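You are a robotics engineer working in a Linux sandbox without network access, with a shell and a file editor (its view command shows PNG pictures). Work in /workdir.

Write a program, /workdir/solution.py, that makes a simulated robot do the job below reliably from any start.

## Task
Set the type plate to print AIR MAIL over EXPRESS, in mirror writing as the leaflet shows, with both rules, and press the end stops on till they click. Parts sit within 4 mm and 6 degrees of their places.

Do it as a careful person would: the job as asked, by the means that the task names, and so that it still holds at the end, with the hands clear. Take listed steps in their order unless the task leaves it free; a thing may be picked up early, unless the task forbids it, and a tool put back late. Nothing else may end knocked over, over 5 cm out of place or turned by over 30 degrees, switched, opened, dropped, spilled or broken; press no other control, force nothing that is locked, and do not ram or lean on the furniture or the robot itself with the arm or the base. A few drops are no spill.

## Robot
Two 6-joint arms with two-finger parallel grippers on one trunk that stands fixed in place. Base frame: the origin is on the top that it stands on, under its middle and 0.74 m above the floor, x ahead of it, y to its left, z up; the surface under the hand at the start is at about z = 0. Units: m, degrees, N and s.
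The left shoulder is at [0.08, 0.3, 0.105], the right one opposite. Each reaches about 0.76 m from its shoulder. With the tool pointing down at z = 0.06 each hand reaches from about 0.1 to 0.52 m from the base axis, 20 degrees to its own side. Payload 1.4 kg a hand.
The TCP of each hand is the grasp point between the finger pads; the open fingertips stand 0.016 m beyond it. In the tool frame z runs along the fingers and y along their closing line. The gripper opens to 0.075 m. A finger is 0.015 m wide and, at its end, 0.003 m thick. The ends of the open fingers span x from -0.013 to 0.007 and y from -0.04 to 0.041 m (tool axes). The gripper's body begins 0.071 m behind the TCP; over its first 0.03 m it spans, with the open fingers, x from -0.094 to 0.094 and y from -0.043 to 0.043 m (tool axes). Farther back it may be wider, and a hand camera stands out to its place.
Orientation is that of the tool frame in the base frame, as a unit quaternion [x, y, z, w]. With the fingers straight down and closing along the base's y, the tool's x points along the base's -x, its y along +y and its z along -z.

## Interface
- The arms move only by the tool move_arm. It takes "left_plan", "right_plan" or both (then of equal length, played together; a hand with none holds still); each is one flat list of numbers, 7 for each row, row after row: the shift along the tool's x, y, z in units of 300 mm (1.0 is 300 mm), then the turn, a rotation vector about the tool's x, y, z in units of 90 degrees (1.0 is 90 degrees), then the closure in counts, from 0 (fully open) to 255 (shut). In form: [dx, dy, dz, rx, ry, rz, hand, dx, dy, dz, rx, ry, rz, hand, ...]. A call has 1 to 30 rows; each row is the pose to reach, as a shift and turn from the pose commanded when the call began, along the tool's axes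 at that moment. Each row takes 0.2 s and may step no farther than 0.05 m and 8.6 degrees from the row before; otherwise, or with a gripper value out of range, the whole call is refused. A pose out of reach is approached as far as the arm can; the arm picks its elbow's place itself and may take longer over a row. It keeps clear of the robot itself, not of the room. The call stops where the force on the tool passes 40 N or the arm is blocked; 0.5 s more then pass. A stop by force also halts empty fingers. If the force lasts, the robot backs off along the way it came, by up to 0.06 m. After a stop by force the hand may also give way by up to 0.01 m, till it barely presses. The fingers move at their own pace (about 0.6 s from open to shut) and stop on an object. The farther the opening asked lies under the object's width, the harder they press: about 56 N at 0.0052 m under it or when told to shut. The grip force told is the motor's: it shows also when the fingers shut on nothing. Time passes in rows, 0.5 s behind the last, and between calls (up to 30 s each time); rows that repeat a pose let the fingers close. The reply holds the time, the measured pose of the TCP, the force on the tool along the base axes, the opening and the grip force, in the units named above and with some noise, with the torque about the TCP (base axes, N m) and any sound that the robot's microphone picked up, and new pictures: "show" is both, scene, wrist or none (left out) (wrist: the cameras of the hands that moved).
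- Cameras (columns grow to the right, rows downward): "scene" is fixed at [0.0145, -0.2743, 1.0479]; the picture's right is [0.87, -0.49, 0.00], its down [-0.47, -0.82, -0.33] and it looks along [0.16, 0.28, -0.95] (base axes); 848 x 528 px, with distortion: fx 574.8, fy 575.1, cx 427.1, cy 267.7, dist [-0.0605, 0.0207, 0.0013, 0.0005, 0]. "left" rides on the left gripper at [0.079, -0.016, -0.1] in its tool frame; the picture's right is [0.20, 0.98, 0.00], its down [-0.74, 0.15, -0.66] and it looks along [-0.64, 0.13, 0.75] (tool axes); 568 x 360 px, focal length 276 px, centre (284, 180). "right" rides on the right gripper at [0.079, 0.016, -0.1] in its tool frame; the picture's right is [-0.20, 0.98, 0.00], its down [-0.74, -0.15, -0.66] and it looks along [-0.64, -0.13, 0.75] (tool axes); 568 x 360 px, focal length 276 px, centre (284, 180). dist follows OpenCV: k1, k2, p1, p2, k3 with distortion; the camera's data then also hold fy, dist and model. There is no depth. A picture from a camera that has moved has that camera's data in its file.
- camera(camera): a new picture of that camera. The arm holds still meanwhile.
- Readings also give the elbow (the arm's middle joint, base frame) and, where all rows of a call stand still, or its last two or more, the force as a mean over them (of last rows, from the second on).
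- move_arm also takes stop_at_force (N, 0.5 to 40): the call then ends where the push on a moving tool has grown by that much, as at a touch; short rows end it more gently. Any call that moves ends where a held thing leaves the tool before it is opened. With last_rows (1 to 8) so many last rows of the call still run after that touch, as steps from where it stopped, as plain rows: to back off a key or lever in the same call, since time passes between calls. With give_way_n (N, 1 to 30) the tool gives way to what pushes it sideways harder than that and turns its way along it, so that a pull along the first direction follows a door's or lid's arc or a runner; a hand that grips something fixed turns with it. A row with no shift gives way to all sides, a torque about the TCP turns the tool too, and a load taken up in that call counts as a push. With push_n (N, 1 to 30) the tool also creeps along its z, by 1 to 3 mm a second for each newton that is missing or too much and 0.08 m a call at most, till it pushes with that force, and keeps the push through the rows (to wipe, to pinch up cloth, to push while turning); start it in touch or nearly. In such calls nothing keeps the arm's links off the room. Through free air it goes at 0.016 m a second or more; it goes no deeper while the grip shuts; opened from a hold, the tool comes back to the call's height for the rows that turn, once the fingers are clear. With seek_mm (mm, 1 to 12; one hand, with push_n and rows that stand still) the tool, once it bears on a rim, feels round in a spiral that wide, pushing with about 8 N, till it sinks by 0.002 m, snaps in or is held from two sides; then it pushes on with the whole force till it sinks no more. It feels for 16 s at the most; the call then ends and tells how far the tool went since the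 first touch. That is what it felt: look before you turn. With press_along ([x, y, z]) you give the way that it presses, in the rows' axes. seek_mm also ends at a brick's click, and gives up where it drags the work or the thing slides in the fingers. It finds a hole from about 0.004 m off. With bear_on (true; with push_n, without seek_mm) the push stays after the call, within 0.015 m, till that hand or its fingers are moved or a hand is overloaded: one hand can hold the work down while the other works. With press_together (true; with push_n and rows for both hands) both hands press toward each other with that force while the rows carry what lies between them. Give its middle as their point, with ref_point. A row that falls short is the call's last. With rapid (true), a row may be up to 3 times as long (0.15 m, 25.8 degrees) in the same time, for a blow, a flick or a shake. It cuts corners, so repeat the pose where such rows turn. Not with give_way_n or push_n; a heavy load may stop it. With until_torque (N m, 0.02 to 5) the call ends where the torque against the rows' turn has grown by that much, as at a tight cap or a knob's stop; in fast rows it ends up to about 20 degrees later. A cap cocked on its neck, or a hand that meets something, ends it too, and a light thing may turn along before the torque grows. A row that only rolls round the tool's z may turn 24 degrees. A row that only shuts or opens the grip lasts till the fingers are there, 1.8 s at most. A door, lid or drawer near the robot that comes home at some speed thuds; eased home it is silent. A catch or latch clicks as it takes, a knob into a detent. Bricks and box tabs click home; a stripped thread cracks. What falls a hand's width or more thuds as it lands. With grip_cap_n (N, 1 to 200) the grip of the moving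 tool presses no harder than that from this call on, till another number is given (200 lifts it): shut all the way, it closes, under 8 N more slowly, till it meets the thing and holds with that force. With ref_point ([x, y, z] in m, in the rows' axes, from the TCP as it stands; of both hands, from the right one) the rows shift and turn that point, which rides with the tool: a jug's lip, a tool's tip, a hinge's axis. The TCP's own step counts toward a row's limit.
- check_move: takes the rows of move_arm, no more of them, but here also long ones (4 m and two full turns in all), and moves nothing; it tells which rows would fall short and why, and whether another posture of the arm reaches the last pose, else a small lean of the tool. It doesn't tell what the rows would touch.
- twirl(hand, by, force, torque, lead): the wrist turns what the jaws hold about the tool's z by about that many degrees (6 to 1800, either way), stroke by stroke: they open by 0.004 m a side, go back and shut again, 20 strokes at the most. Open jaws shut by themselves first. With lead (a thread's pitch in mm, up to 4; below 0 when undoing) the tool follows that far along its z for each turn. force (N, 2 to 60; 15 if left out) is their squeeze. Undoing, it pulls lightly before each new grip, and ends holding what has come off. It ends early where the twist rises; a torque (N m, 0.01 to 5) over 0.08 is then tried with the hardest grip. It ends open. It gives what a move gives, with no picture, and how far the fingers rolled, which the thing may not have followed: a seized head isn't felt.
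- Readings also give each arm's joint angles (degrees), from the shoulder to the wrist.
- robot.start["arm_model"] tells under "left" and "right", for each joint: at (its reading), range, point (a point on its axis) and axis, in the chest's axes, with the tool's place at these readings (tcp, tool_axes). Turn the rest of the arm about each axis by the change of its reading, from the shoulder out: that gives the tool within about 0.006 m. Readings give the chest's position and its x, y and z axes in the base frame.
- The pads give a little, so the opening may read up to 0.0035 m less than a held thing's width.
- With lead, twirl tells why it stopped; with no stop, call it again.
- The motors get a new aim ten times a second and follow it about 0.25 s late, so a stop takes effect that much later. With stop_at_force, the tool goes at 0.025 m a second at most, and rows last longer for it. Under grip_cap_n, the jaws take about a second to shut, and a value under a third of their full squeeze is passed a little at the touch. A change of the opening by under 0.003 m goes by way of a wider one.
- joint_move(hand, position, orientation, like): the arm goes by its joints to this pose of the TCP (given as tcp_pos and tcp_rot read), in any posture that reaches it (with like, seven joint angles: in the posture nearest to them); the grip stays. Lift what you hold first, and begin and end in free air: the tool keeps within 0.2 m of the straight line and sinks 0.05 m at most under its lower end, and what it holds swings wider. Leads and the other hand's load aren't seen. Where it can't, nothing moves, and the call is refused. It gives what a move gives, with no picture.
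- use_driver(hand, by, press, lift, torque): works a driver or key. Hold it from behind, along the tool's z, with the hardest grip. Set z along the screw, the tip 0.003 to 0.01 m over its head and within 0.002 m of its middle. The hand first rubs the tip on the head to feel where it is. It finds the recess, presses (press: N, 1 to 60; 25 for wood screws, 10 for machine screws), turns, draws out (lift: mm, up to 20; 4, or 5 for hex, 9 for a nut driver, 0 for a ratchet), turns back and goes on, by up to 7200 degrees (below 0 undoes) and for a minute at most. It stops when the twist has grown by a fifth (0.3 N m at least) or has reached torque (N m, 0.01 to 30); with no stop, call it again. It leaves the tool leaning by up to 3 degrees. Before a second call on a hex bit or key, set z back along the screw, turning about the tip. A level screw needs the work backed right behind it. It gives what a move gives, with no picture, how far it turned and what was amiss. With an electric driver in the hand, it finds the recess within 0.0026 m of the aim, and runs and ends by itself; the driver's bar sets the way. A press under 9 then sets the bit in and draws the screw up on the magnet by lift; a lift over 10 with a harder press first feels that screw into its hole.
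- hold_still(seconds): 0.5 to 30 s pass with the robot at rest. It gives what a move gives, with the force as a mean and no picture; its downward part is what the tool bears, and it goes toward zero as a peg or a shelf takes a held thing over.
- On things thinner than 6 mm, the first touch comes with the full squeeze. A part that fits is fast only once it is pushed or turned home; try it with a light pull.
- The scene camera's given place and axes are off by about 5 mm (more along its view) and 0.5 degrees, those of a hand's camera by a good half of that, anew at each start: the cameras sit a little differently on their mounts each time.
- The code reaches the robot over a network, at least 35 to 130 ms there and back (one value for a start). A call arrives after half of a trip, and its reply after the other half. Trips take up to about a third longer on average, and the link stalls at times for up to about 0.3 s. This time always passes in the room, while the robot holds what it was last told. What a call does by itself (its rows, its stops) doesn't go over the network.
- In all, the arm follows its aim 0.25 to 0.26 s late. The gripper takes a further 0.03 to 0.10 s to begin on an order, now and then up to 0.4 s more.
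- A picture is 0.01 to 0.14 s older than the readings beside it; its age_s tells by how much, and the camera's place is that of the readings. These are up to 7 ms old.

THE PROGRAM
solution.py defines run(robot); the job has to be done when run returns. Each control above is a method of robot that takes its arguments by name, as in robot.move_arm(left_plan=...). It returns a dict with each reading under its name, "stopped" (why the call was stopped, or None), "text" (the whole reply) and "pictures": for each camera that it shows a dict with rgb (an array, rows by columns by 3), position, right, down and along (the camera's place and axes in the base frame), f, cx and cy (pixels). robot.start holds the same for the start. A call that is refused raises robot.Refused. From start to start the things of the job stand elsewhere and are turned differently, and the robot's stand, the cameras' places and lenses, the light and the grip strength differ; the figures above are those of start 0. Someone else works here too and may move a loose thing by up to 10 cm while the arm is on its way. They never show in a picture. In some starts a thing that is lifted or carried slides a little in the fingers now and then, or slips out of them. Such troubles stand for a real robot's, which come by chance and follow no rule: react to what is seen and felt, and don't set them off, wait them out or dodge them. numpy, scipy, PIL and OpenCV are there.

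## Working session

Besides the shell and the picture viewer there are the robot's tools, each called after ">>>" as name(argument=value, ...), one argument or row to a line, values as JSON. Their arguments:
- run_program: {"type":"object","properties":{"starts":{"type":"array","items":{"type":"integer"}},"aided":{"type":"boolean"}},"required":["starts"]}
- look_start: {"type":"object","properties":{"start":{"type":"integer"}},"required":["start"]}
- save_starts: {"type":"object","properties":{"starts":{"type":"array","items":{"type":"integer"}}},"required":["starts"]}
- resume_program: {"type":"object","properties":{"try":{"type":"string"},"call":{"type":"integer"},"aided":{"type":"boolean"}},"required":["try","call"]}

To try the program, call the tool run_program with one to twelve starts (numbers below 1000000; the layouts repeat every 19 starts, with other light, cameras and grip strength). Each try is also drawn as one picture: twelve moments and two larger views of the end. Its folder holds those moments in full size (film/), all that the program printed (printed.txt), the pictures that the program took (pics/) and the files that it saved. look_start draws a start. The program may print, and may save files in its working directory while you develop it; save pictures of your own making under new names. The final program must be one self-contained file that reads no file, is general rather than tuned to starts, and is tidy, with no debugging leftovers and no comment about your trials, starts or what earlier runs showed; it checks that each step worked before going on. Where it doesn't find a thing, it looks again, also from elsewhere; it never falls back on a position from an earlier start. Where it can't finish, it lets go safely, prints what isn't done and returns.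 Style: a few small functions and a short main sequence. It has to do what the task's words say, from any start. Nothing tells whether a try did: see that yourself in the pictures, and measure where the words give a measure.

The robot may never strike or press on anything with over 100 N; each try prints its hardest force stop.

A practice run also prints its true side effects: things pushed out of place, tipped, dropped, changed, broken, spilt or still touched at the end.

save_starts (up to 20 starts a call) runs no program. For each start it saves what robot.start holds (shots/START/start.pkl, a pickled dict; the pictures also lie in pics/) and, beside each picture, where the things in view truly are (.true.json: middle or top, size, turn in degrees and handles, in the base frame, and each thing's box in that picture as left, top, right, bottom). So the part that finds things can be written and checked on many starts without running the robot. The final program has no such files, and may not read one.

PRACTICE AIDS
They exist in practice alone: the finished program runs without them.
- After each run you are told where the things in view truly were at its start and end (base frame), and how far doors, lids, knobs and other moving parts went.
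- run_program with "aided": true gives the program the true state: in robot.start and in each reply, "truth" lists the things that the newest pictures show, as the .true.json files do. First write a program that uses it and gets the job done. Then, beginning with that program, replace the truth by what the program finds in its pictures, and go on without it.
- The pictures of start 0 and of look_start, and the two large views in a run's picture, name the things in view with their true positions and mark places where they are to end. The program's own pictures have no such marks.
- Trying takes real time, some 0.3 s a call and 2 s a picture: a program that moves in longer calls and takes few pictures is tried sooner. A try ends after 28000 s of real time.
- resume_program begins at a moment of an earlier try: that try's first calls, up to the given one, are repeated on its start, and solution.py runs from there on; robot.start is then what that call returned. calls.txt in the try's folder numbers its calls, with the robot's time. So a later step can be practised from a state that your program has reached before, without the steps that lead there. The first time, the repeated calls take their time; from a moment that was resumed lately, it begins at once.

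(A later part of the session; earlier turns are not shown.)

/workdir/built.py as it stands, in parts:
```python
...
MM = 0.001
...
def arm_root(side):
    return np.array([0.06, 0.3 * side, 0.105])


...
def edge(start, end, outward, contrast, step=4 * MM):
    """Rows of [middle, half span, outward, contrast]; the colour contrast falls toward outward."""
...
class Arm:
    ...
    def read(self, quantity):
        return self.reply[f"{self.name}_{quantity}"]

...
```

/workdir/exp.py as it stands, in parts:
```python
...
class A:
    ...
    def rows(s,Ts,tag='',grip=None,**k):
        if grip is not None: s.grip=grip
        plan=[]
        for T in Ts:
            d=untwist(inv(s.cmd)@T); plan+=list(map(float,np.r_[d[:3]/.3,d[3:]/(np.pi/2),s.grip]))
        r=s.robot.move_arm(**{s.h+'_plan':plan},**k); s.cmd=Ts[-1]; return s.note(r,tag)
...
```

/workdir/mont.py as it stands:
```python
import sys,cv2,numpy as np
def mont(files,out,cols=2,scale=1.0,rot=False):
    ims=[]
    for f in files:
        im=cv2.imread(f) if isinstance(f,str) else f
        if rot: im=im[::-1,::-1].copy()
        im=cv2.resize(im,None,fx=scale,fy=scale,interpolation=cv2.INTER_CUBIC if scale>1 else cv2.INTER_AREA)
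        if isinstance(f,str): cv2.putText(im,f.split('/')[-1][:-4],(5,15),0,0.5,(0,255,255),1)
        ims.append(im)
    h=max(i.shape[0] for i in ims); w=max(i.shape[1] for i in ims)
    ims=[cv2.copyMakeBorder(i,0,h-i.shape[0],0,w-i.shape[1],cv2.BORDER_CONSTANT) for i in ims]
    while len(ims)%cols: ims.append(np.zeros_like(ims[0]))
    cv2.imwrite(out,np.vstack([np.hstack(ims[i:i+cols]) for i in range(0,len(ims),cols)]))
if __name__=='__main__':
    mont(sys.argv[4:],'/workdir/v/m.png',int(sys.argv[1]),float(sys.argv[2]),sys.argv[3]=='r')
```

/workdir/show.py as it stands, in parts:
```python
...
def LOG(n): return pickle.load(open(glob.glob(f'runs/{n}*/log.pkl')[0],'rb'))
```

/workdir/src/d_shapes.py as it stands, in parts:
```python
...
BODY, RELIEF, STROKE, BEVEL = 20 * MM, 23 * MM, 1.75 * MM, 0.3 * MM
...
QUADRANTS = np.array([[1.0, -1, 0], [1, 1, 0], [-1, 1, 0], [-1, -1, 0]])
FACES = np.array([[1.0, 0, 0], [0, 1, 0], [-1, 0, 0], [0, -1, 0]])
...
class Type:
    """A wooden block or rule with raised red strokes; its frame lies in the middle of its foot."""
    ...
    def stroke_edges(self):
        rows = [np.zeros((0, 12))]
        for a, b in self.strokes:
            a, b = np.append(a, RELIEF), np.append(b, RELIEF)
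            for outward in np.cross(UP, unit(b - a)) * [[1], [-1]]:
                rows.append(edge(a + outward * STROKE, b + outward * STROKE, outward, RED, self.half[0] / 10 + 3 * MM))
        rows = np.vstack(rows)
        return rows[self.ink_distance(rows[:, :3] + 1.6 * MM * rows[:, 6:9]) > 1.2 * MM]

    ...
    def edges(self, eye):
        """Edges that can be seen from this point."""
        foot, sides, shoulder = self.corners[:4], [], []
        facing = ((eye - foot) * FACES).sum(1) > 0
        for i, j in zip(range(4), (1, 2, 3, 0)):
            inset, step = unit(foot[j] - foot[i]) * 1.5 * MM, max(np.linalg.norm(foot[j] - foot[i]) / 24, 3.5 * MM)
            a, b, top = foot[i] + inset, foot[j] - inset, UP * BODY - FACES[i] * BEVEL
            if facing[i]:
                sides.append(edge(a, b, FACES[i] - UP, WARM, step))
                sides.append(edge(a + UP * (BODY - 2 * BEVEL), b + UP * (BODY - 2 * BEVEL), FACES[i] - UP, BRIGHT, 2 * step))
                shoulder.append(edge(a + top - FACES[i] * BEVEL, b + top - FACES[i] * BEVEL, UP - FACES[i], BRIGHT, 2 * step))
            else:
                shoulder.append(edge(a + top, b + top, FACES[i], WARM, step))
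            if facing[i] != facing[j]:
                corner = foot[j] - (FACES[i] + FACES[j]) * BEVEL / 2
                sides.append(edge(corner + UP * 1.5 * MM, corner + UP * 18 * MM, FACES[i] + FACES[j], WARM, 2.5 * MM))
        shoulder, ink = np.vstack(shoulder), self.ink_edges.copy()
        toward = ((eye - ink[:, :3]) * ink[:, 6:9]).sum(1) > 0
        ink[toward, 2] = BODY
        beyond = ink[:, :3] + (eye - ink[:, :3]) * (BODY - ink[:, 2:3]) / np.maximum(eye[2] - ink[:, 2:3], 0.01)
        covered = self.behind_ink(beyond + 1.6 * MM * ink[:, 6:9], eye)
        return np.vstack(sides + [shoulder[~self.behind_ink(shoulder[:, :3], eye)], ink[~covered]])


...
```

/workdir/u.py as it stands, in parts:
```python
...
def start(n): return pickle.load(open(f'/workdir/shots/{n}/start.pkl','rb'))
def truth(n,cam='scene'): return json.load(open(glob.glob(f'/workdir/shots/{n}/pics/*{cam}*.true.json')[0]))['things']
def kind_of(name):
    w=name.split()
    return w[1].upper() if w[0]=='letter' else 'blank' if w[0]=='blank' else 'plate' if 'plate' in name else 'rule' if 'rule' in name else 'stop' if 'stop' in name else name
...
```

```bash
cd /workdir; cat exp2.py; cat dev.py u.py show.py
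```

```text
import sys,os; os.environ['OMP_NUM_THREADS']='1'; sys.path.insert(0,'/workdir')
import dev; exec(dev.load('g'))
import pickle
np.set_printoptions(precision=2,suppress=True,linewidth=190)
U=np.r_[[1/MM]*3,[1/DEG]*3]
PAD=np.array([[7,0,-20],[7,0,16],[-5.5,0,16],[-37.4,0,-20]])*MM
def grip_pose(heading,lean,low=11*MM,along=0.):
    tool=tool_pose((0,0,0),0,lean); o=apply(tool,PAD); z=low-o[:,2].min()
    pts=np.vstack([np.linspace(a,b,40) for a,b in zip(o,o[1:])]); x=pts[pts[:,2]+z<=BODY,0]
    return flat_pose(along,0,heading)@shift(-(x.min()+x.max())/2,0,z)@tool
def raised(T,h): return shift(z=h)@T
def travel(arm,T,look=True):
    a=inverse(arm.side,arm.command); b=arm.calibration.joints(T); za=arm.command[2,3]; zb=forward(arm.side,b)[2,3]
    n=int(np.abs(b-a).max()/(3.5*DEG))+2; rows=[]
    for k in range(1,n+1):
        F=forward(arm.side,a+(b-a)*k/n); F[2,3]=max(F[2,3],za+(zb-za)*k/n); rows.append(F)
    return arm.send(rows+[rows[-1]]*2,look=look)
class Exp:
    def __init__(s,robot):
        s.robot=robot; s.arms={h:Arm(robot,h) for h in SIDES}; s.set=[]; s.log=[]
        for a in s.arms.values(): print('mount',a.measure_mount(),untwist(inv(camera_mount(a.side))@a.mount)*U); a.anchor(); s.park(a)
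        p=robot.camera(camera='scene')['pictures']['scene']
        v=View(p,camera_pose(p),white_balance(p)).without(sum([arm_bodies(a.side,a.joints) for a in s.arms.values()],[]))
        s.parts=find_parts(v,(0.35,0),0.6); s.plate=fit_plate(v,find_plate(v,(0.35,0),.5)[0],ON_TABLE).frame
        print([(q.kind,q.place[:2].round(2).tolist(),round(yaw_of(q.frame)/DEG)) for q in s.parts])
    def park(s,a):
        r=arm_root(a.side); h=a.side*70*DEG
        travel(a,tool_pose(r*[1,1,0]+[.2*np.cos(h),.2*np.sin(h),.14],h),look=False)
    def save(s,tag,a,**k): s.log.append(dict(tag=tag,h=a.name,pic=a.picture,tool=a.tool,mount=a.mount,gains=a.gains,plate=s.plate,opening=a.read('opening'),set=list(s.set),**k)); pickle.dump(s.log,open('log.pkl','wb'))
    def calibrate(s,a):
        d=s.plate[:3,3]-arm_root(a.side); h=np.arctan2(d[1],d[0])
        for k,(dh,lean,back,z) in enumerate([(0,0,.03,.1),(.6,.2,.03,.08),(-.6,.1,.0,.07)]):
            travel(a,tool_pose(s.plate[:3,3]-back*np.array([np.cos(h+dh),np.sin(h+dh),0])+UP*z,h+dh,lean))
            if k==0:
                v=a.view(); F,sc=find_plate(v,s.plate[:3,3],.2); f=fit_plate(v,F,[.02]*3+[.1]*3)
                if abs(wrap(yaw_of(f.frame)-yaw_of(s.plate)))>1.5: s.plate=s.plate@flat_pose(0,0,np.pi)
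                print('first',sc,f.hits,f.share,untwist(inv(s.plate)@f.frame)*U,a.calibration.learn(a.joints,f,s.plate,[.3*MM]*3+[.1*DEG]*3))
            s.see_plate(a,True); s.save('cal',a)
    def see_plate(s,a,say=False,held=None):
        v=a.view().without([apply(F,SHAPES[k].hull) for k,F in s.set]+([held] if held is not None else []),2)
        f=fit_edges(v,plate_edges,s.plate,[.004]*3+[.02]*3,(7,5,3,2)); rel=inv(a.tool)@f.frame
        ok=a.calibration.learn(a.joints,f,s.plate,[.3*MM]*3+[.1*DEG]*3)
        if say or not ok: print('  plate',f.hits,round(f.share,2),untwist(inv(s.plate)@f.frame)*U,ok,'sd',f.spread()*U)
        return a.tool@rel
    def see_part(s,a,q,fresh=True):
        v=a.view(); c=[p for p in find_parts(v,q.place,.13 if q.kind=='rule' else .06) if p.kind==q.kind] if fresh else [q]
        if q.kind=='rule' and not c: c=[q]
        if not c: print('  not found',q.kind); return False
        p=min(c,key=lambda p:np.linalg.norm(p.place-q.place))
        if abs(wrap(yaw_of(p.frame)-yaw_of(q.frame)))>1.5 and SHAPES[q.kind].turns==2: p.frame=p.frame@flat_pose(0,0,np.pi)
        f=fit_edges(v,SHAPES[q.kind].edges,p.frame,[.005]*3+[.05]*3,(8,4,3,2)); rel=inv(a.tool)@f.frame
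        a.calibration.learn(a.joints,f,flat_pose(*f.frame[:2,3],yaw_of(f.frame)),[.01,.01,1*MM,1*DEG,1*DEG,.1]); v=a.view(); F=a.tool@rel; p.frame=flat_pose(*F[:2,3],yaw_of(F)); g=fit_edges(v,SHAPES[q.kind].edges,p.frame,ON_TABLE,(4,3,2))
        print('  part',q.kind,round(p.score,2),f.hits,round(f.share,2),untwist(inv(g.frame)@f.frame)*U,'sd',f.spread()*U,'map',untwist(inv(q.frame)@g.frame)[[0,1,5]]*U[[0,1,5]])
        q.frame=g.frame if q.kind!='stop' else flat_pose(*g.frame[:2,3],yaw_of(q.frame)); return True
    def in_hand(s,a,kind,H):
        v=a.view(); T=a.tool; f=fit_edges(v,SHAPES[kind].edges,T@H,[.002,.001,.002,.005,.01,.005],(5,3,2)); s.fit=f
        return inv(T)@f.frame
    def pick(s,a,q,g,width=28*MM):
        a.grip(width+16*MM); travel(a,raised(q.frame@g,.05)); s.save('hover',a,frame=q.frame,kind=q.kind)
        if not s.see_part(a,q): return
        a.move(raised(q.frame@g,.015),rest=2,look=True); s.see_part(a,q,False); s.save('near',a,frame=q.frame,kind=q.kind)
        a.move(q.frame@g,step=8*MM,rest=1,trim=True); print('  at grip',untwist(inv(q.frame)@a.tool@inv(g))*U)
        a.grip(0,look=True); H=s.in_hand(a,q.kind,inv(g)); print('  shut',a.read('opening'),a.read('grip_force'),untwist(g@H)*U,s.fit.hits,round(s.fit.share,2),s.fit.spread()*U,a.read('wrist_force'))
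        a.move(raised(q.frame@g,.05),rest=2,look=True); H=s.in_hand(a,q.kind,H); print('  lifted',untwist(g@H)*U,s.fit.hits); s.save('lifted',a,H=H,kind=q.kind)
        return H
    def measure(s,a,kind,H,slot):
        H=s.in_hand(a,kind,H); P=s.see_plate(a,held=apply(a.tool@H,SHAPES[kind].hull)); return H,P,untwist(inv(P@slot)@a.tool@H)
    def servo(s,a,kind,H,slot,n=5,tol=.3*MM):
        travel(a,raised(s.plate@slot@inv(H),.045)); H,P,e=s.measure(a,kind,H,slot); s.save('over',a,H=H,kind=kind)
        mouth=slot@shift(z=8.5*MM); a.move(raised(P@mouth@inv(H),6*MM),rest=2,look=True); H,P,e=s.measure(a,kind,H,mouth)
        for k in range(n):
            a.move(P@mouth@inv(H),rest=2,look=True,trim=True); H,P,e=s.measure(a,kind,H,mouth); print('  mouth',e*U,'lag',(inverse(a.side,a.command)-a.joints)/DEG)
            if abs(e[1])<tol and abs(e[5])<.5*DEG and abs(e[0])<1*MM: break
        s.save('mouth',a,H=H,kind=kind); return H,P
    def best(s,a,q,goal,leans=(15,25,5,35),low=11*MM,along=0):
        for lean in leans:
            for h in (0,np.pi):
                for sym in range(SHAPES[q.kind].turns):
                    g=grip_pose(h,lean*DEG,low,along if h==0 else -along); G=goal@flat_pose(0,0,sym*2*np.pi/SHAPES[q.kind].turns)
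                    for spin in range(12 if q.kind=='stop' else 1):
                        F=q.frame@flat_pose(0,0,spin*np.pi/6)
                        if q.kind=='stop' and sym%6: continue
                        if joint_room(a.calibration.joints(np.array([F@g,raised(F@g,.05),s.plate@G@g,raised(s.plate@G@g,.05)]))).min()>(4 if q.kind!='stop' else 10)*DEG: q.frame=F; return g,G

    def up(s,a):
        a.send([raised(a.command,z) for z in (.005,.01,.015,.02,.03,.03)]); a.anchor()
    def aim(s,a,kind,H,T,n=3):
        a.move(raised(s.plate@T@inv(H),6*MM),rest=2,look=True); H,P,e=s.measure(a,kind,H,T)
        for k in range(n):
            a.move(P@T@inv(H),rest=2,look=True,trim=k>0); H,P,e=s.measure(a,kind,H,T)
            if abs(e[1])<.4*MM and abs(e[0])<1.5*MM: break
        s.plate=flat_pose(*P[:2,3],yaw_of(P)); return H,P
    def trial(s,a,kind,H,slot,off,how,above=9*MM):
        H,P=s.aim(a,kind,H,slot@off@shift(z=above)); e0=untwist(inv(P@slot)@a.tool@H); t=a.reply['time_s']; down=(a.tool[:3,:3].T@-UP).tolist()
        if how=='plain': a.send([raised(a.command,-z*MM) for z in np.minimum(np.arange(1,11)*2+1,above/MM+8)],look=True)
        if how=='push': a.send([a.command]*12,look=True,push_n=6,press_along=down)
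        if how=='give': a.send([raised(a.command,-z*MM) for z in np.minimum(np.arange(1,11)*2+1,above/MM+8)],look=True,give_way_n=1)
        if how[:4]=='seek': a.send([a.command]*3,look=True,push_n=int(how[4:]),seek_mm=3,press_along=down)
        H2,P2,e=s.measure(a,kind,H,slot); s.save(how,a,H=H2,kind=kind)
        print(kind,how,'from',(e0*U).round(1),'to',(e*U).round(1),'slip',(untwist(inv(H)@H2)*U).round(1)[[0,2,4]],'F',a.read('wrist_force'),f"{a.reply['time_s']-t:.1f}s",[l for l in a.reply['text'].split('\n') if 'sound' in l or 'click' in l or 'heard' in l])
        return H2,e
import glob,pickle,json,sys
def load(upto='z'):
    code=''
    for f in sorted(glob.glob('/workdir/src/*.py')):
        if f.split('/')[-1][0]<=upto: code+=open(f).read().rstrip('\n')+'\n\n\n'
    return code.rstrip('\n')+'\n'
def module(upto='z'):
    open('/workdir/built.py','w').write(load(upto))
    sys.path.insert(0,'/workdir')
    import built
    return built
import os; os.environ['OMP_NUM_THREADS']='1'
import dev,pickle,json,glob,time,sys
from mont import mont
import numpy as np
np.set_printoptions(precision=2,suppress=True,linewidth=190)
STARTS=sorted(int(s) for s in os.listdir('/workdir/shots'))
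def start(n): return pickle.load(open(f'/workdir/shots/{n}/start.pkl','rb'))
def truth(n,cam='scene'): return json.load(open(glob.glob(f'/workdir/shots/{n}/pics/*{cam}*.true.json')[0]))['things']
def kind_of(name):
    w=name.split()
    return w[1].upper() if w[0]=='letter' else 'blank' if w[0]=='blank' else 'plate' if 'plate' in name else 'rule' if 'rule' in name else 'stop' if 'stop' in name else name
def joints(s,h):
    j=np.radians(s[h+'_joint angles'])[[0,1,3,4,5,6]]; sd=1 if h=='left' else -1
    return np.array([-sd*j[0],j[1],j[2]-np.pi/2,j[3],sd*(j[4]-np.pi/2),-sd*j[5]])
def bgr(rgb): return np.uint8(np.clip(rgb,0,255))[...,::-1].copy()
from u import *
dev.module('g')
from built import *
def draw(v,F,E,im,S,reach=2):
    e,n,t,f=find_edges(v,F,E,reach); p=v.project(apply(F,e[:,:3]))
    for a,b,nn,ff in zip(p,t,n,f): cv2.circle(im,tuple(np.round((a+.5)*S-.5).astype(int).tolist()),1,(0,255,0) if ff and abs((a-b)@nn)<.9 else (255,0,255),-1)
def ov(e,S=2,crop=None,plate=True,marks=True):
    T=e['tool']; v=View(e['pic'],T@e['mount'],e['gains']).without([apply(T,b) for b in hand_bodies(e['opening'])],3)
    im=cv2.resize(bgr(e['pic']['rgb']*e['gains']*1.2),None,fx=S,fy=S,interpolation=cv2.INTER_CUBIC)
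    if marks:
        cs,_=cv2.findContours(np.uint8(cv2.resize(v.clear,None,fx=S,fy=S)<.5),0,1); cv2.drawContours(im,cs,-1,(255,200,0),1)
        F=T@e['H'] if 'H' in e else e.get('frame')
        if F is not None: draw(v,F,SHAPES[e['kind']].edges(apply(inv(F),v.camera[:3,3])),im,S); v=v.without([apply(F,SHAPES[e['kind']].hull)])
        if plate: v=v.without([apply(F,SHAPES[k].hull) for k,F in e['set']]); draw(v,e['plate'],plate_edges(apply(inv(e['plate']),v.camera[:3,3])),im,S)
    if crop: x0,y0,x1,y1=crop; im=im[int(y0*S):int(y1*S),int(x0*S):int(x1*S)].copy()
    cv2.putText(im,e['tag'],(5,15),0,.5,(0,255,255),1); return im
if __name__=='__main__':
    L=pickle.load(open(glob.glob(f'runs/{sys.argv[1]}*/log.pkl')[0],'rb'))
    if len(sys.argv)==2: print([(i,e['tag'],e.get('kind')) for i,e in enumerate(L)])
    else: mont([ov(L[int(i)],float(sys.argv[3]),eval(sys.argv[4])) for i in sys.argv[5:]],'v/m.png',int(sys.argv[2]))
U=np.r_[[1/MM]*3,[1/DEG]*3]
def vw(e): T=e['tool']; return View(e['pic'],T@e['mount'],e['gains']).without([apply(T,b) for b in hand_bodies(e['opening'])],3)
def LOG(n): return pickle.load(open(glob.glob(f'runs/{n}*/log.pkl')[0],'rb'))
```

View /workdir/start0/pics/000_scene.png

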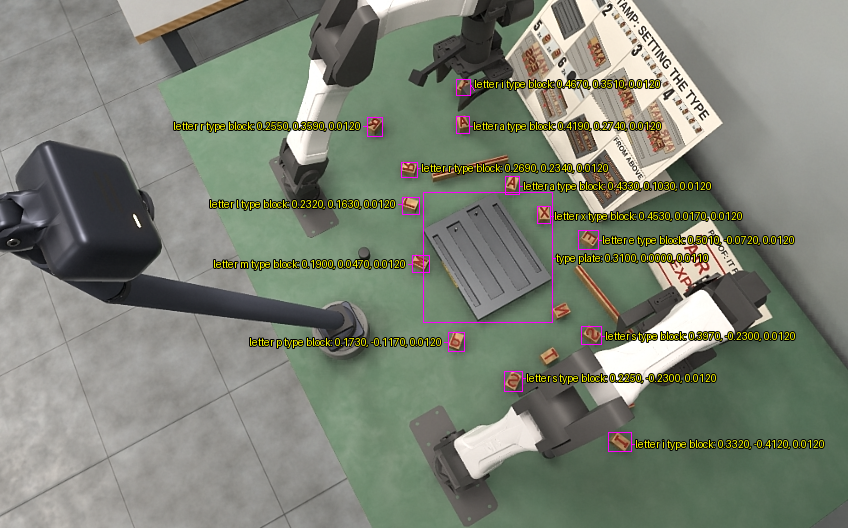

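```bash
cd /workdir; cat t21.py t22.py; cat mont.py; ls runs; ls runs/013*; cat runs/013*/calls.txt | head -20; ls shots/0 shots/0/pics
```

```text
from show import *
ims=[]
for n in range(19):
    s=start(n); p=s['pictures']['scene']
    print(n,[ (np.round(s[h+'_tcp_pos'],2).tolist(),round(joints(s,h)[0]/DEG)) for h in SIDES],end='; ')
    v=View(p,camera_pose(p),white_balance(p)).without(sum([arm_bodies(SIDES[h],joints(s,h)) for h in SIDES],[]))
    plan=Plan(v,(0.3,0),.8,5*MM,0.); im=bgr(plan.rgb); im[~plan.clear]//=2
    other=np.uint8(plan.clear&~plan.green&(plan.bright>90)); k=np.ones((7,7),np.uint8)
    ob=cv2.morphologyEx(cv2.morphologyEx(other,cv2.MORPH_CLOSE,k[:3,:3]),cv2.MORPH_OPEN,k)>0
    cs,_=cv2.findContours(np.uint8(ob),1,1); cv2.drawContours(im,cs,-1,(0,0,255),1)
    for h in SIDES:
        c=lambda q:tuple(np.int32((np.array(q[:2])-plan.origin)/plan.step).tolist())
        cv2.line(im,c(arm_root(SIDES[h])),c(s[h+'_tcp_pos']),(0,255,255),1); cv2.circle(im,c(arm_root(SIDES[h])),40,(255,255,0),1)
    im=im[:,50:290].transpose(1,0,2)[::-1,::-1].copy(); cv2.putText(im,str(n),(5,15),0,.5,(0,255,255),1); ims.append(im)
mont(ims,'v/m.png',5,1)
from show import *
import collections
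def cls(r):
    if r[9]==1 and r[10]<-1: return 'ink top' if r[2]>.021 else 'ink base'
    if abs(r[9]-1/3)<.01: return 'bevel side' if r[8]<0 else 'bevel top'
    if abs(r[5])>0: return 'vertical'
    return 'foot' if r[2]<.001 else 'far shoulder'
R=collections.defaultdict(list); Z=[]
for n in ('008','013'):
  for e in LOG(n):
    v=vw(e); T=e['tool']
    if e['tag'] in ('plain','push','give','seek8'):
        F=T@e['H']; P=fit_edges(v.without([apply(F,SHAPES['A'].hull)]),plate_edges,e['plate'],[.004]*3+[.02]*3).frame; d=inv(P)@F
        if d[2,3]>.0095: continue
        G=P@flat_pose(*d[:2,3],yaw_of(d),PLATE_FLOOR); fs=[(e['kind'],G,'seated')]
    elif e['tag'] in ('hover','near'): fs=[(p.kind,p.frame,'table') for p in find_parts(v,T[:3,3],.1) if p.score>.94 and p.kind in GLYPHS]
    else: continue
    for k,G,w in fs:
        f=fit_edges(v,SHAPES[k].edges,G,[.005,.005,.0001 if w=='seated' else .004,.002,.002,.05],(4,3,2,2)); 
        ed,nn,t,ff=find_edges(v,f.frame,SHAPES[k].edges(apply(inv(f.frame),v.camera[:3,3])),2.5); r=((t-v.project(apply(f.frame,ed[:,:3])))*nn).sum(1)*v.pixel_size(f.frame[:3,3])/MM
        for row,x,ok in zip(ed,r,ff): R[w,cls(row)].append(x if ok else np.nan)
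        Z.append((w,untwist(inv(G)@fit_edges(v,SHAPES[k].edges,G,[.005,.005,.005,.005,.005,.05],(4,3,2,2)).frame)[2]/MM))
for k in sorted(R): x=np.array(R[k]); print(k,len(x),f'found {np.isfinite(x).mean():.2f} median {np.nanmedian(x):.2f} sd {np.nanstd(x):.2f}')
for w in ('seated','table'): z=[b for a,b in Z if a==w]; print(w,np.mean(z),np.std(z))
import sys,cv2,numpy as np
def mont(files,out,cols=2,scale=1.0,rot=False):
    ims=[]
    for f in files:
        im=cv2.imread(f) if isinstance(f,str) else f
        if rot: im=im[::-1,::-1].copy()
        im=cv2.resize(im,None,fx=scale,fy=scale,interpolation=cv2.INTER_CUBIC if scale>1 else cv2.INTER_AREA)
        if isinstance(f,str): cv2.putText(im,f.split('/')[-1][:-4],(5,15),0,0.5,(0,255,255),1)
        ims.append(im)
    h=max(i.shape[0] for i in ims); w=max(i.shape[1] for i in ims)
    ims=[cv2.copyMakeBorder(i,0,h-i.shape[0],0,w-i.shape[1],cv2.BORDER_CONSTANT) for i in ims]
    while len(ims)%cols: ims.append(np.zeros_like(ims[0]))
    cv2.imwrite(out,np.vstack([np.hstack(ims[i:i+cols]) for i in range(0,len(ims),cols)]))
if __name__=='__main__':
    mont(sys.argv[4:],'/workdir/v/m.png',int(sys.argv[1]),float(sys.argv[2]),sys.argv[3]=='r')
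002_start1
003_start0
004_start0
006_start0
006_start10
006_start5
007_start5
008_start0
009_start0
010_start0
011_start0
012_start6
013_start0
calls.txt
film
film.png
log.pkl
pics
printed.txt
solution.py
1 0.8 s joint_move
2 6.2 s move_arm
3 7.0 s joint_move
4 12.4 s move_arm
5 12.5 s camera
6 20.1 s move_arm
7 22.4 s move_arm
8 25.6 s move_arm
9 30.9 s move_arm
10 32.3 s move_arm
11 35.1 s move_arm
12 36.6 s move_arm
13 38.1 s move_arm
14 39.5 s move_arm
15 41.1 s move_arm
16 43.7 s move_arm
17 45.1 s move_arm
18 46.3 s move_arm
19 49.0 s move_arm
20 50.8 s move_arm
shots/0:
pics
start.pkl

shots/0/pics:
000_left.json
000_left.png
000_left.true.json
000_right.json
000_right.png
000_right.true.json
000_scene.json
000_scene.png
000_scene.true.json
```

```bash
cd /workdir; python3 t21.py
```

```text
0 [([0.4, 0.3, 0.11], 0), ([0.4, -0.3, 0.12], 0)]; 1 [([0.4, 0.3, 0.11], 0), ([0.39, -0.3, 0.12], 0)]; 2 [([0.4, 0.3, 0.11], 0), ([0.4, -0.3, 0.12], 0)]; 3 [([0.4, 0.3, 0.11], 0), ([0.4, -0.3, 0.12], 0)]; 4 [([0.4, 0.3, 0.11], 0), ([0.4, -0.3, 0.12], 0)]; 5 [([0.4, 0.3, 0.13], 0), ([0.4, -0.3, 0.13], 0)]; 6 [([0.31, 0.3, 0.14], 0), ([0.19, -0.63, 0.12], -62)]; 7 [([0.4, 0.3, 0.11], 0), ([0.4, -0.3, 0.12], 0)]; 8 [([0.4, 0.3, 0.11], 0), ([0.4, -0.3, 0.12], 0)]; 9 [([0.19, 0.63, 0.11], 62), ([0.4, -0.3, 0.12], 0)]; 10 [([0.4, 0.3, 0.11], 0), ([0.4, -0.3, 0.12], 0)]; 11 [([0.31, 0.3, 0.13], 0), ([0.4, -0.3, 0.12], 0)]; 12 [([0.4, 0.3, 0.11], 0), ([0.4, -0.3, 0.12], 0)]; 13 [([0.4, 0.3, 0.11], 0), ([0.4, -0.3, 0.12], 0)]; 14 [([0.31, 0.3, 0.13], 0), ([0.4, -0.3, 0.12], 0)]; 15 [([0.4, 0.3, 0.1], 0), ([0.4, -0.3, 0.12], 0)]; 16 [([0.4, 0.3, 0.11], 0), ([0.4, -0.3, 0.12], 0)]; 17 [([0.4, 0.3, 0.1], 0), ([0.4, -0.3, 0.12], 0)]; 18 [([0.31, 0.3, 0.12], 0), ([0.4, -0.3, 0.12], 0)]; 
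```

View /workdir/v/m.png

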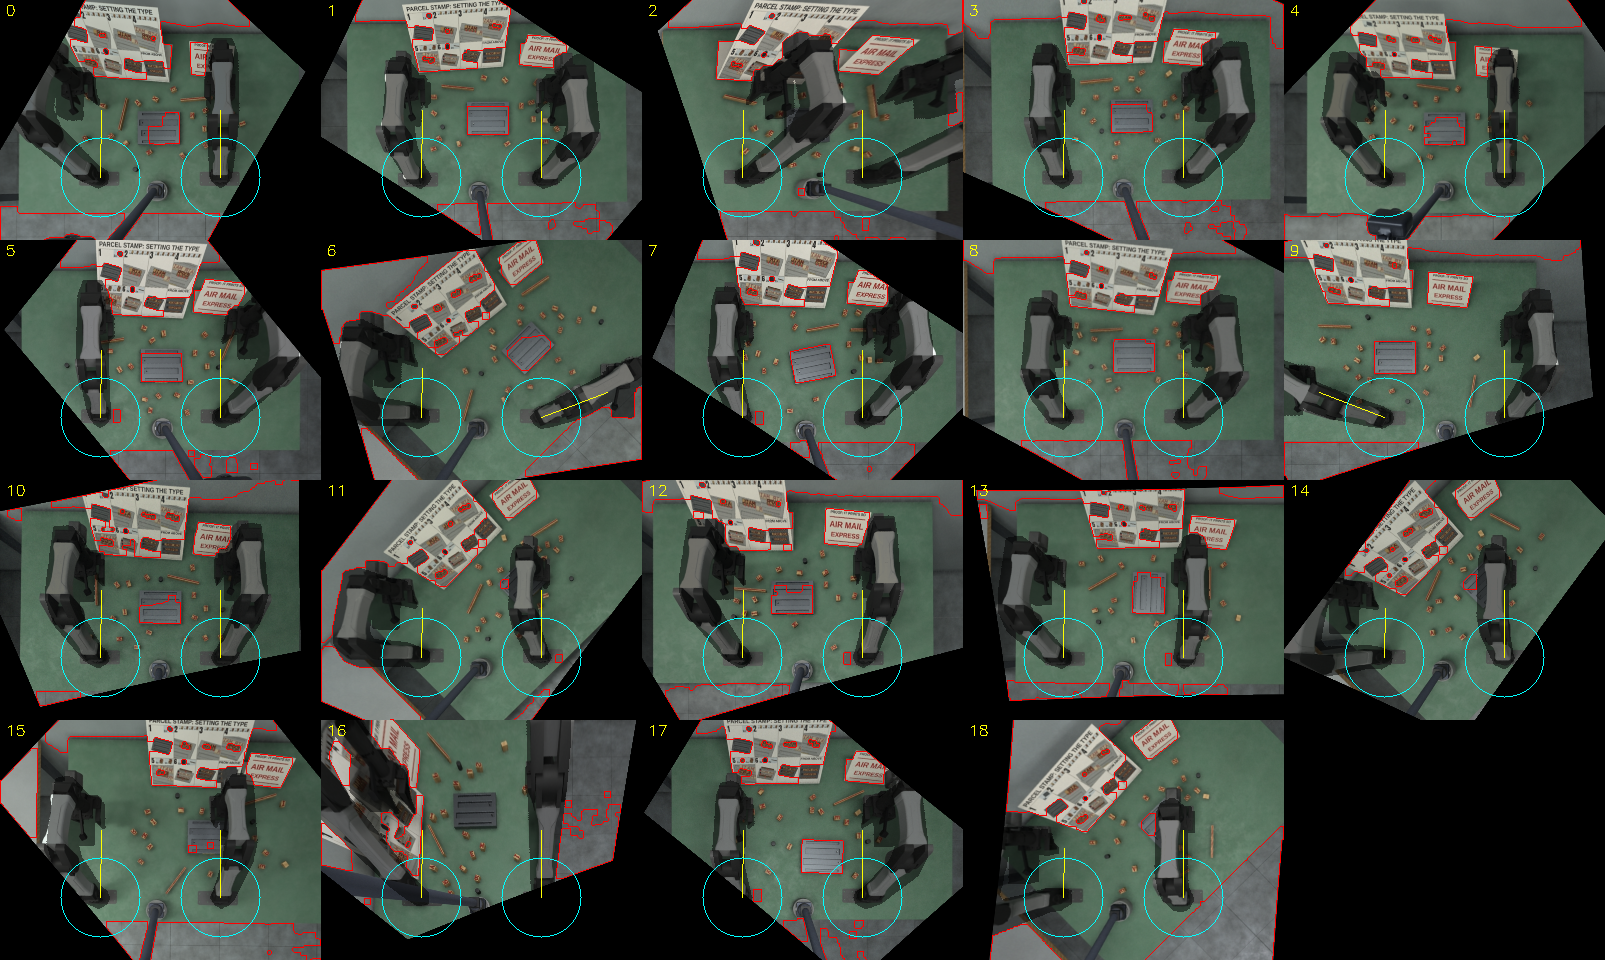

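```bash
cd /workdir; cp src/d_shapes.py /tmp/d_old.py; python3 - <<'E'
import re
s=open('src/d_shapes.py').read()
s=s.replace("""                sides.append(edge(a + UP * (BODY - 2 * BEVEL), b + UP * (BODY - 2 * BEVEL), FACES[i] - UP, BRIGHT, 2 * step))
                shoulder.append(edge(a + top - FACES[i] * BEVEL, b + top - FACES[i] * BEVEL, UP - FACES[i], BRIGHT, 2 * step))
""","""                sides.append(edge(a + UP * (BODY - 3 * BEVEL), b + UP * (BODY - 3 * BEVEL), FACES[i] - UP, BRIGHT, 2 * step))
""")
s=s.replace("rows.append(edge(a + outward * STROKE, b + outward * STROKE, outward, RED, self.half[0] / 10 + 3 * MM))","side = outward * (STROKE - BEVEL)\n                rows.append(edge(a + side, b + side, outward, RED, self.half[0] / 10 + 3 * MM))")
s=s.replace("foot, sides, shoulder = self.corners[:4], [], []","foot, sides, shoulder = self.corners[:4], [], []")
open('src/d_shapes.py','w').write(s)
E
python3 t22.py
```

```text
('seated', 'bevel side') 32 found 0.94 median 0.20 sd 0.27
('seated', 'far shoulder') 30 found 1.00 median -0.34 sd 0.19
('seated', 'foot') 156 found 0.97 median -0.32 sd 0.37
('seated', 'ink base') 96 found 1.00 median 0.08 sd 0.24
('seated', 'ink top') 81 found 1.00 median -0.11 sd 0.23
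('seated', 'vertical') 55 found 0.84 median 0.18 sd 0.23
('table', 'bevel side') 64 found 0.98 median 0.10 sd 0.23
('table', 'far shoulder') 78 found 1.00 median -0.06 sd 0.28
('table', 'foot') 127 found 1.00 median -0.04 sd 0.14
('table', 'ink base') 74 found 1.00 median -0.35 sd 0.36
('table', 'ink top') 84 found 1.00 median -0.07 sd 0.22
('table', 'vertical') 154 found 1.00 median 0.03 sd 0.13
seated -1.3739215468533916 0.3811702136888496
table -1.3530448579683856 0.9184541732572128
```

```bash
cd /workdir; for h in "10, 13.85" "9.85, 13.85" "9.8, 13.8"; do sed -i -E "s/Type\(\([0-9.]+, 1[34][0-9.]*\), /Type(($h), /" src/d_shapes.py; grep -c "Type(($h)" src/d_shapes.py; python3 t22.py | tail -2; done
```

```text
2
seated -1.4292465417025921 0.26501528733033025
table -0.8259034762971801 1.0038806442315138
2
seated -1.0009477103532622 0.42573848712057477
table -0.47099272140956944 0.9533990210954498
2
seated -0.8084822781180077 0.35376749994636214
table -0.1559033582062631 0.981927149984633
```

```bash
cd /workdir; sed -i -E "s/Type\(\([0-9.]+, 1[34][0-9.]*\), /Type((10, 14), /" src/d_shapes.py
python3 - <<'E'
s=open('src/d_shapes.py').read()
s=s.replace("foot, sides, shoulder = self.corners[:4], [], []","foot, sides, shoulder = self.corners[:4] - QUADRANTS * 0.2 * MM, [], []")
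open('src/d_shapes.py','w').write(s)
E
python3 t22.py | tail -2
python3 - <<'E'
from show import *
for n in range(19):
    T=truth(n); out=[]
    for t in T:
        p=np.array(t.get('middle',t.get('top',[0,0,0])) if 'middle' in t or 'top' in t else t['position'])
        d=[np.linalg.norm(p[:2]-arm_root(s)[:2]) for s in (1,-1)]
        k=kind_of(t['name'])
        if k=='plate': out.insert(0,('plate',p[:2].round(2).tolist(),t.get('turn',t.get('turn_deg')),np.round(d,2).tolist()))
        elif min(d)>.55 or min(d)<.19 or np.linalg.norm(p[:2])<.17: out.append((k,p[:2].round(2).tolist(),round(min(d),2)))
    print(n,out)
print(truth(0)[0])
E
```

```text
seated -0.8084822781145804 0.35376749994152523
table -0.14932245198199112 0.9937048438463594Traceback (most recent call last):
  File "<stdin>", line 5, in <module>
KeyError: 'position'
```

```bash
cd /workdir; python3 - <<'E'
from show import *
print(truth(0)[:2])
for n in range(19):
    T=truth(n); out=[]
    for t in T:
        p=np.array([v for k,v in t.items() if isinstance(v,list) and len(v)==3][0])
        d=[np.linalg.norm(p[:2]-arm_root(s)[:2]) for s in (1,-1)]
        k=kind_of(t['name'])
        if k=='plate': out.insert(0,('plate',p[:2].round(2).tolist(),[v for k,v in t.items() if 'turn' in k or 'yaw' in k],np.round(d,2).tolist()))
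        elif min(d)>.55 or min(d)<.17 or np.linalg.norm(p[:2])<.17: out.append((k,p[:2].round(2).tolist(),float(round(min(d),2))))
    print(n,out)
E
```

```text
[{'name': 'type plate', 'centre': [0.31, 0.0, 0.011], 'size': [0.208, 0.164, 0.021], 'yaw': -90.0, 'tilt': 0, 'foot_top_z': [0.0, 0.021], 'box': [423, 192, 552, 322]}, {'name': 'letter a type block', 'centre': [0.433, 0.103, 0.012], 'size': [0.02, 0.028, 0.023], 'yaw': -48.0, 'tilt': 0, 'foot_top_z': [0.0, 0.023], 'box': [505, 176, 519, 194]}]
0 [('plate', [0.31, 0.0], [-90.0], [0.39, 0.39])]
1 [('plate', [0.36, -0.05], [-90.0], [0.46, 0.39]), ('A', [0.56, -0.03], 0.57)]
2 [('plate', [0.31, 0.0], [-90.0], [0.39, 0.39]), ('I', [0.17, -0.29], 0.11), ('R', [0.12, 0.08], 0.23), ('blank', [0.19, -0.23], 0.15), ('I', [0.18, 0.3], 0.12), ('L', [0.16, 0.21], 0.13)]
3 [('plate', [0.36, -0.05], [-90.0], [0.46, 0.39]), ('R', [0.16, 0.04], 0.28), ('S', [0.58, -0.1], 0.55)]
4 [('plate', [0.31, 0.0], [-90.0], [0.39, 0.39]), ('S', [0.19, -0.34], 0.13)]
5 [('plate', [0.31, 0.0], [-90.0], [0.39, 0.39]), ('M', [0.09, 0.06], 0.25), ('L', [0.14, 0.08], 0.23), ('R', [0.16, 0.02], 0.3), ('S', [0.08, -0.13], 0.17)]
6 [('plate', [0.4, -0.24], [-45.0], [0.64, 0.34]), ('blank', [0.59, -0.56], 0.59), ('E', [0.21, -0.25], 0.15)]
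7 [('plate', [0.33, -0.04], [-78.0], [0.43, 0.37]), ('M', [0.57, 0.06], 0.57), ('A', [0.1, 0.07], 0.23), ('P', [0.15, -0.05], 0.26)]
8 [('plate', [0.36, -0.05], [-90.0], [0.46, 0.39])]
9 [('plate', [0.36, 0.25], [-90.0], [0.3, 0.63]), ('A', [0.14, 0.43], 0.15), ('E', [0.19, 0.27], 0.14)]
10 [('plate', [0.31, 0.0], [-90.0], [0.39, 0.39]), ('M', [0.15, 0.2], 0.14), ('A', [0.16, 0.35], 0.11), ('I', [0.11, 0.11], 0.2), ('P', [0.16, -0.22], 0.13), ('S', [0.16, -0.3], 0.11)]
11 [('plate', [0.43, -0.2], [-45.0], [0.63, 0.38]), ('blank', [0.65, -0.11], 0.62), ('M', [0.16, -0.18], 0.15), ('E', [0.61, -0.32], 0.55), ('X', [0.14, 0.08], 0.23), ('P', [0.62, -0.2], 0.57), ('S', [0.64, -0.39], 0.59)]
12 [('plate', [0.36, 0.05], [-90.0], [0.39, 0.46]), ('S', [0.57, -0.1], 0.55), ('S', [0.11, -0.15], 0.16)]
13 [('plate', [0.39, -0.12], [178.0], [0.53, 0.38]), ('I', [0.17, -0.4], 0.15), ('I', [0.15, -0.04], 0.27)]
14 [('plate', [0.43, -0.2], [-45.0], [0.63, 0.38]), ('blank', [0.67, -0.18], 0.62), ('P', [0.6, -0.17], 0.56), ('S', [0.65, -0.47], 0.62)]
15 [('plate', [0.36, -0.25], [-90.0], [0.63, 0.3]), ('I', [0.53, -0.61], 0.56), ('X', [0.18, -0.26], 0.12)]
16 [('plate', [0.49, 0.03], [91.0], [0.51, 0.54]), ('A', [0.21, 0.24], 0.16), ('R', [0.15, 0.02], 0.3), ('blank', [0.81, -0.11], 0.77), ('A', [0.08, 0.15], 0.15), ('P', [0.66, 0.22], 0.6), ('R', [0.13, 0.17], 0.15), ('S', [0.7, 0.01], 0.71)]
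17 [('plate', [0.25, -0.1], [88.0], [0.44, 0.28]), ('S', [0.16, -0.26], 0.11)]
18 [('plate', [0.43, -0.2], [-45.0], [0.63, 0.38]), ('P', [0.65, -0.3], 0.59), ('E', [0.09, -0.0], 0.3), ('S', [0.73, -0.26], 0.67), ('rule', [0.15, -0.26], 0.1)]
```

```bash
cd /workdir; ls runs/013_start0/pics | head -12; cat runs/013_start0/pics/$(ls runs/013_start0/pics | sed -n 9p); du -sh runs/013_start0/pics; df -h . | tail -1; python3 - <<'E'
from show import *
L=LOG('013'); print([k for k in L[0]['pic']]); s=start(0); print(s['text'][:1500]); print(s.keys())
E
grep -h stopped runs/01[0-2]*/printed.txt | sort | uniq -c | head
```

```text
000_left.json
000_left.png
000_right.json
000_right.png
000_scene.json
000_scene.png
007_scene.json
007_scene.png
010_left.json
010_left.png
011_left.json
011_left.png
{"position": [0.222, 0.0792, 0.2043], "right": [0.6242, 0.7812, -0.0035], "down": [0.5842, -0.4639, 0.666], "along": [0.5187, -0.4178, -0.7459], "f": 275.9, "cx": 284.0, "cy": 180.0, "age_s": 0.045}30M	runs/013_start0/pics
/dev/vda        252G  2.1G   80G   3% /
['position', 'right', 'down', 'along', 'f', 'cx', 'cy', 'age_s', 'rgb']
time_s: 0.0
left_tcp_pos: [0.3971, 0.2965, 0.1127]
left_tcp_rot: [0.0, 1.0, -0.003, -0.012]
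left_wrist_force: [-0.6, 0.1, -0.6]
left_torque: [0.0, 0.01, 0.05]
left_opening: 0.075
left_grip_force: 0.0
left_joint angles: [0.4, 25.8, 0.0, 75.9, 79.8, 89.7, 0.4]
left_elbow: [0.195, 0.299, 0.343]
right_tcp_pos: [0.3954, -0.2968, 0.1217]
right_tcp_rot: [0.0, 1.0, 0.002, -0.021]
right_wrist_force: [0.2, -0.1, 0.1]
right_torque: [0.01, 0.04, 0.0]
right_opening: 0.075
right_grip_force: 0.1
right_joint angles: [0.4, 26.5, 0.0, 73.0, 82.9, 89.8, 0.4]
right_elbow: [0.1982, -0.2989, 0.3411]
chest position: [-0.0, -0.0001, 0.105]
chest axes: [[1.0, 0.0, 0.0], [0.0, 1.0, 0.0], [0.0, 0.0, 1.0]]
dict_keys(['stopped', 'text', 'time_s', 'left_tcp_pos', 'left_tcp_rot', 'left_wrist_force', 'left_torque', 'left_opening', 'left_grip_force', 'left_joint angles', 'left_elbow', 'right_tcp_pos', 'right_tcp_rot', 'right_wrist_force', 'right_torque', 'right_opening', 'right_grip_force', 'right_joint angles', 'right_elbow', 'chest position', 'chest axes', 'pictures', 'arm_model'])
      1 stopped: stopped in row 2 (left hand): the arm was blocked; the commanded pose is now the measured one
      1 stopped: stopped in row 9 (left hand): the arm was blocked; the commanded pose is now the measured one
      1 {'stopped': None, 'text': 'every row is in reach', 'every row is in reach': '', 'pictures': {}}
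```

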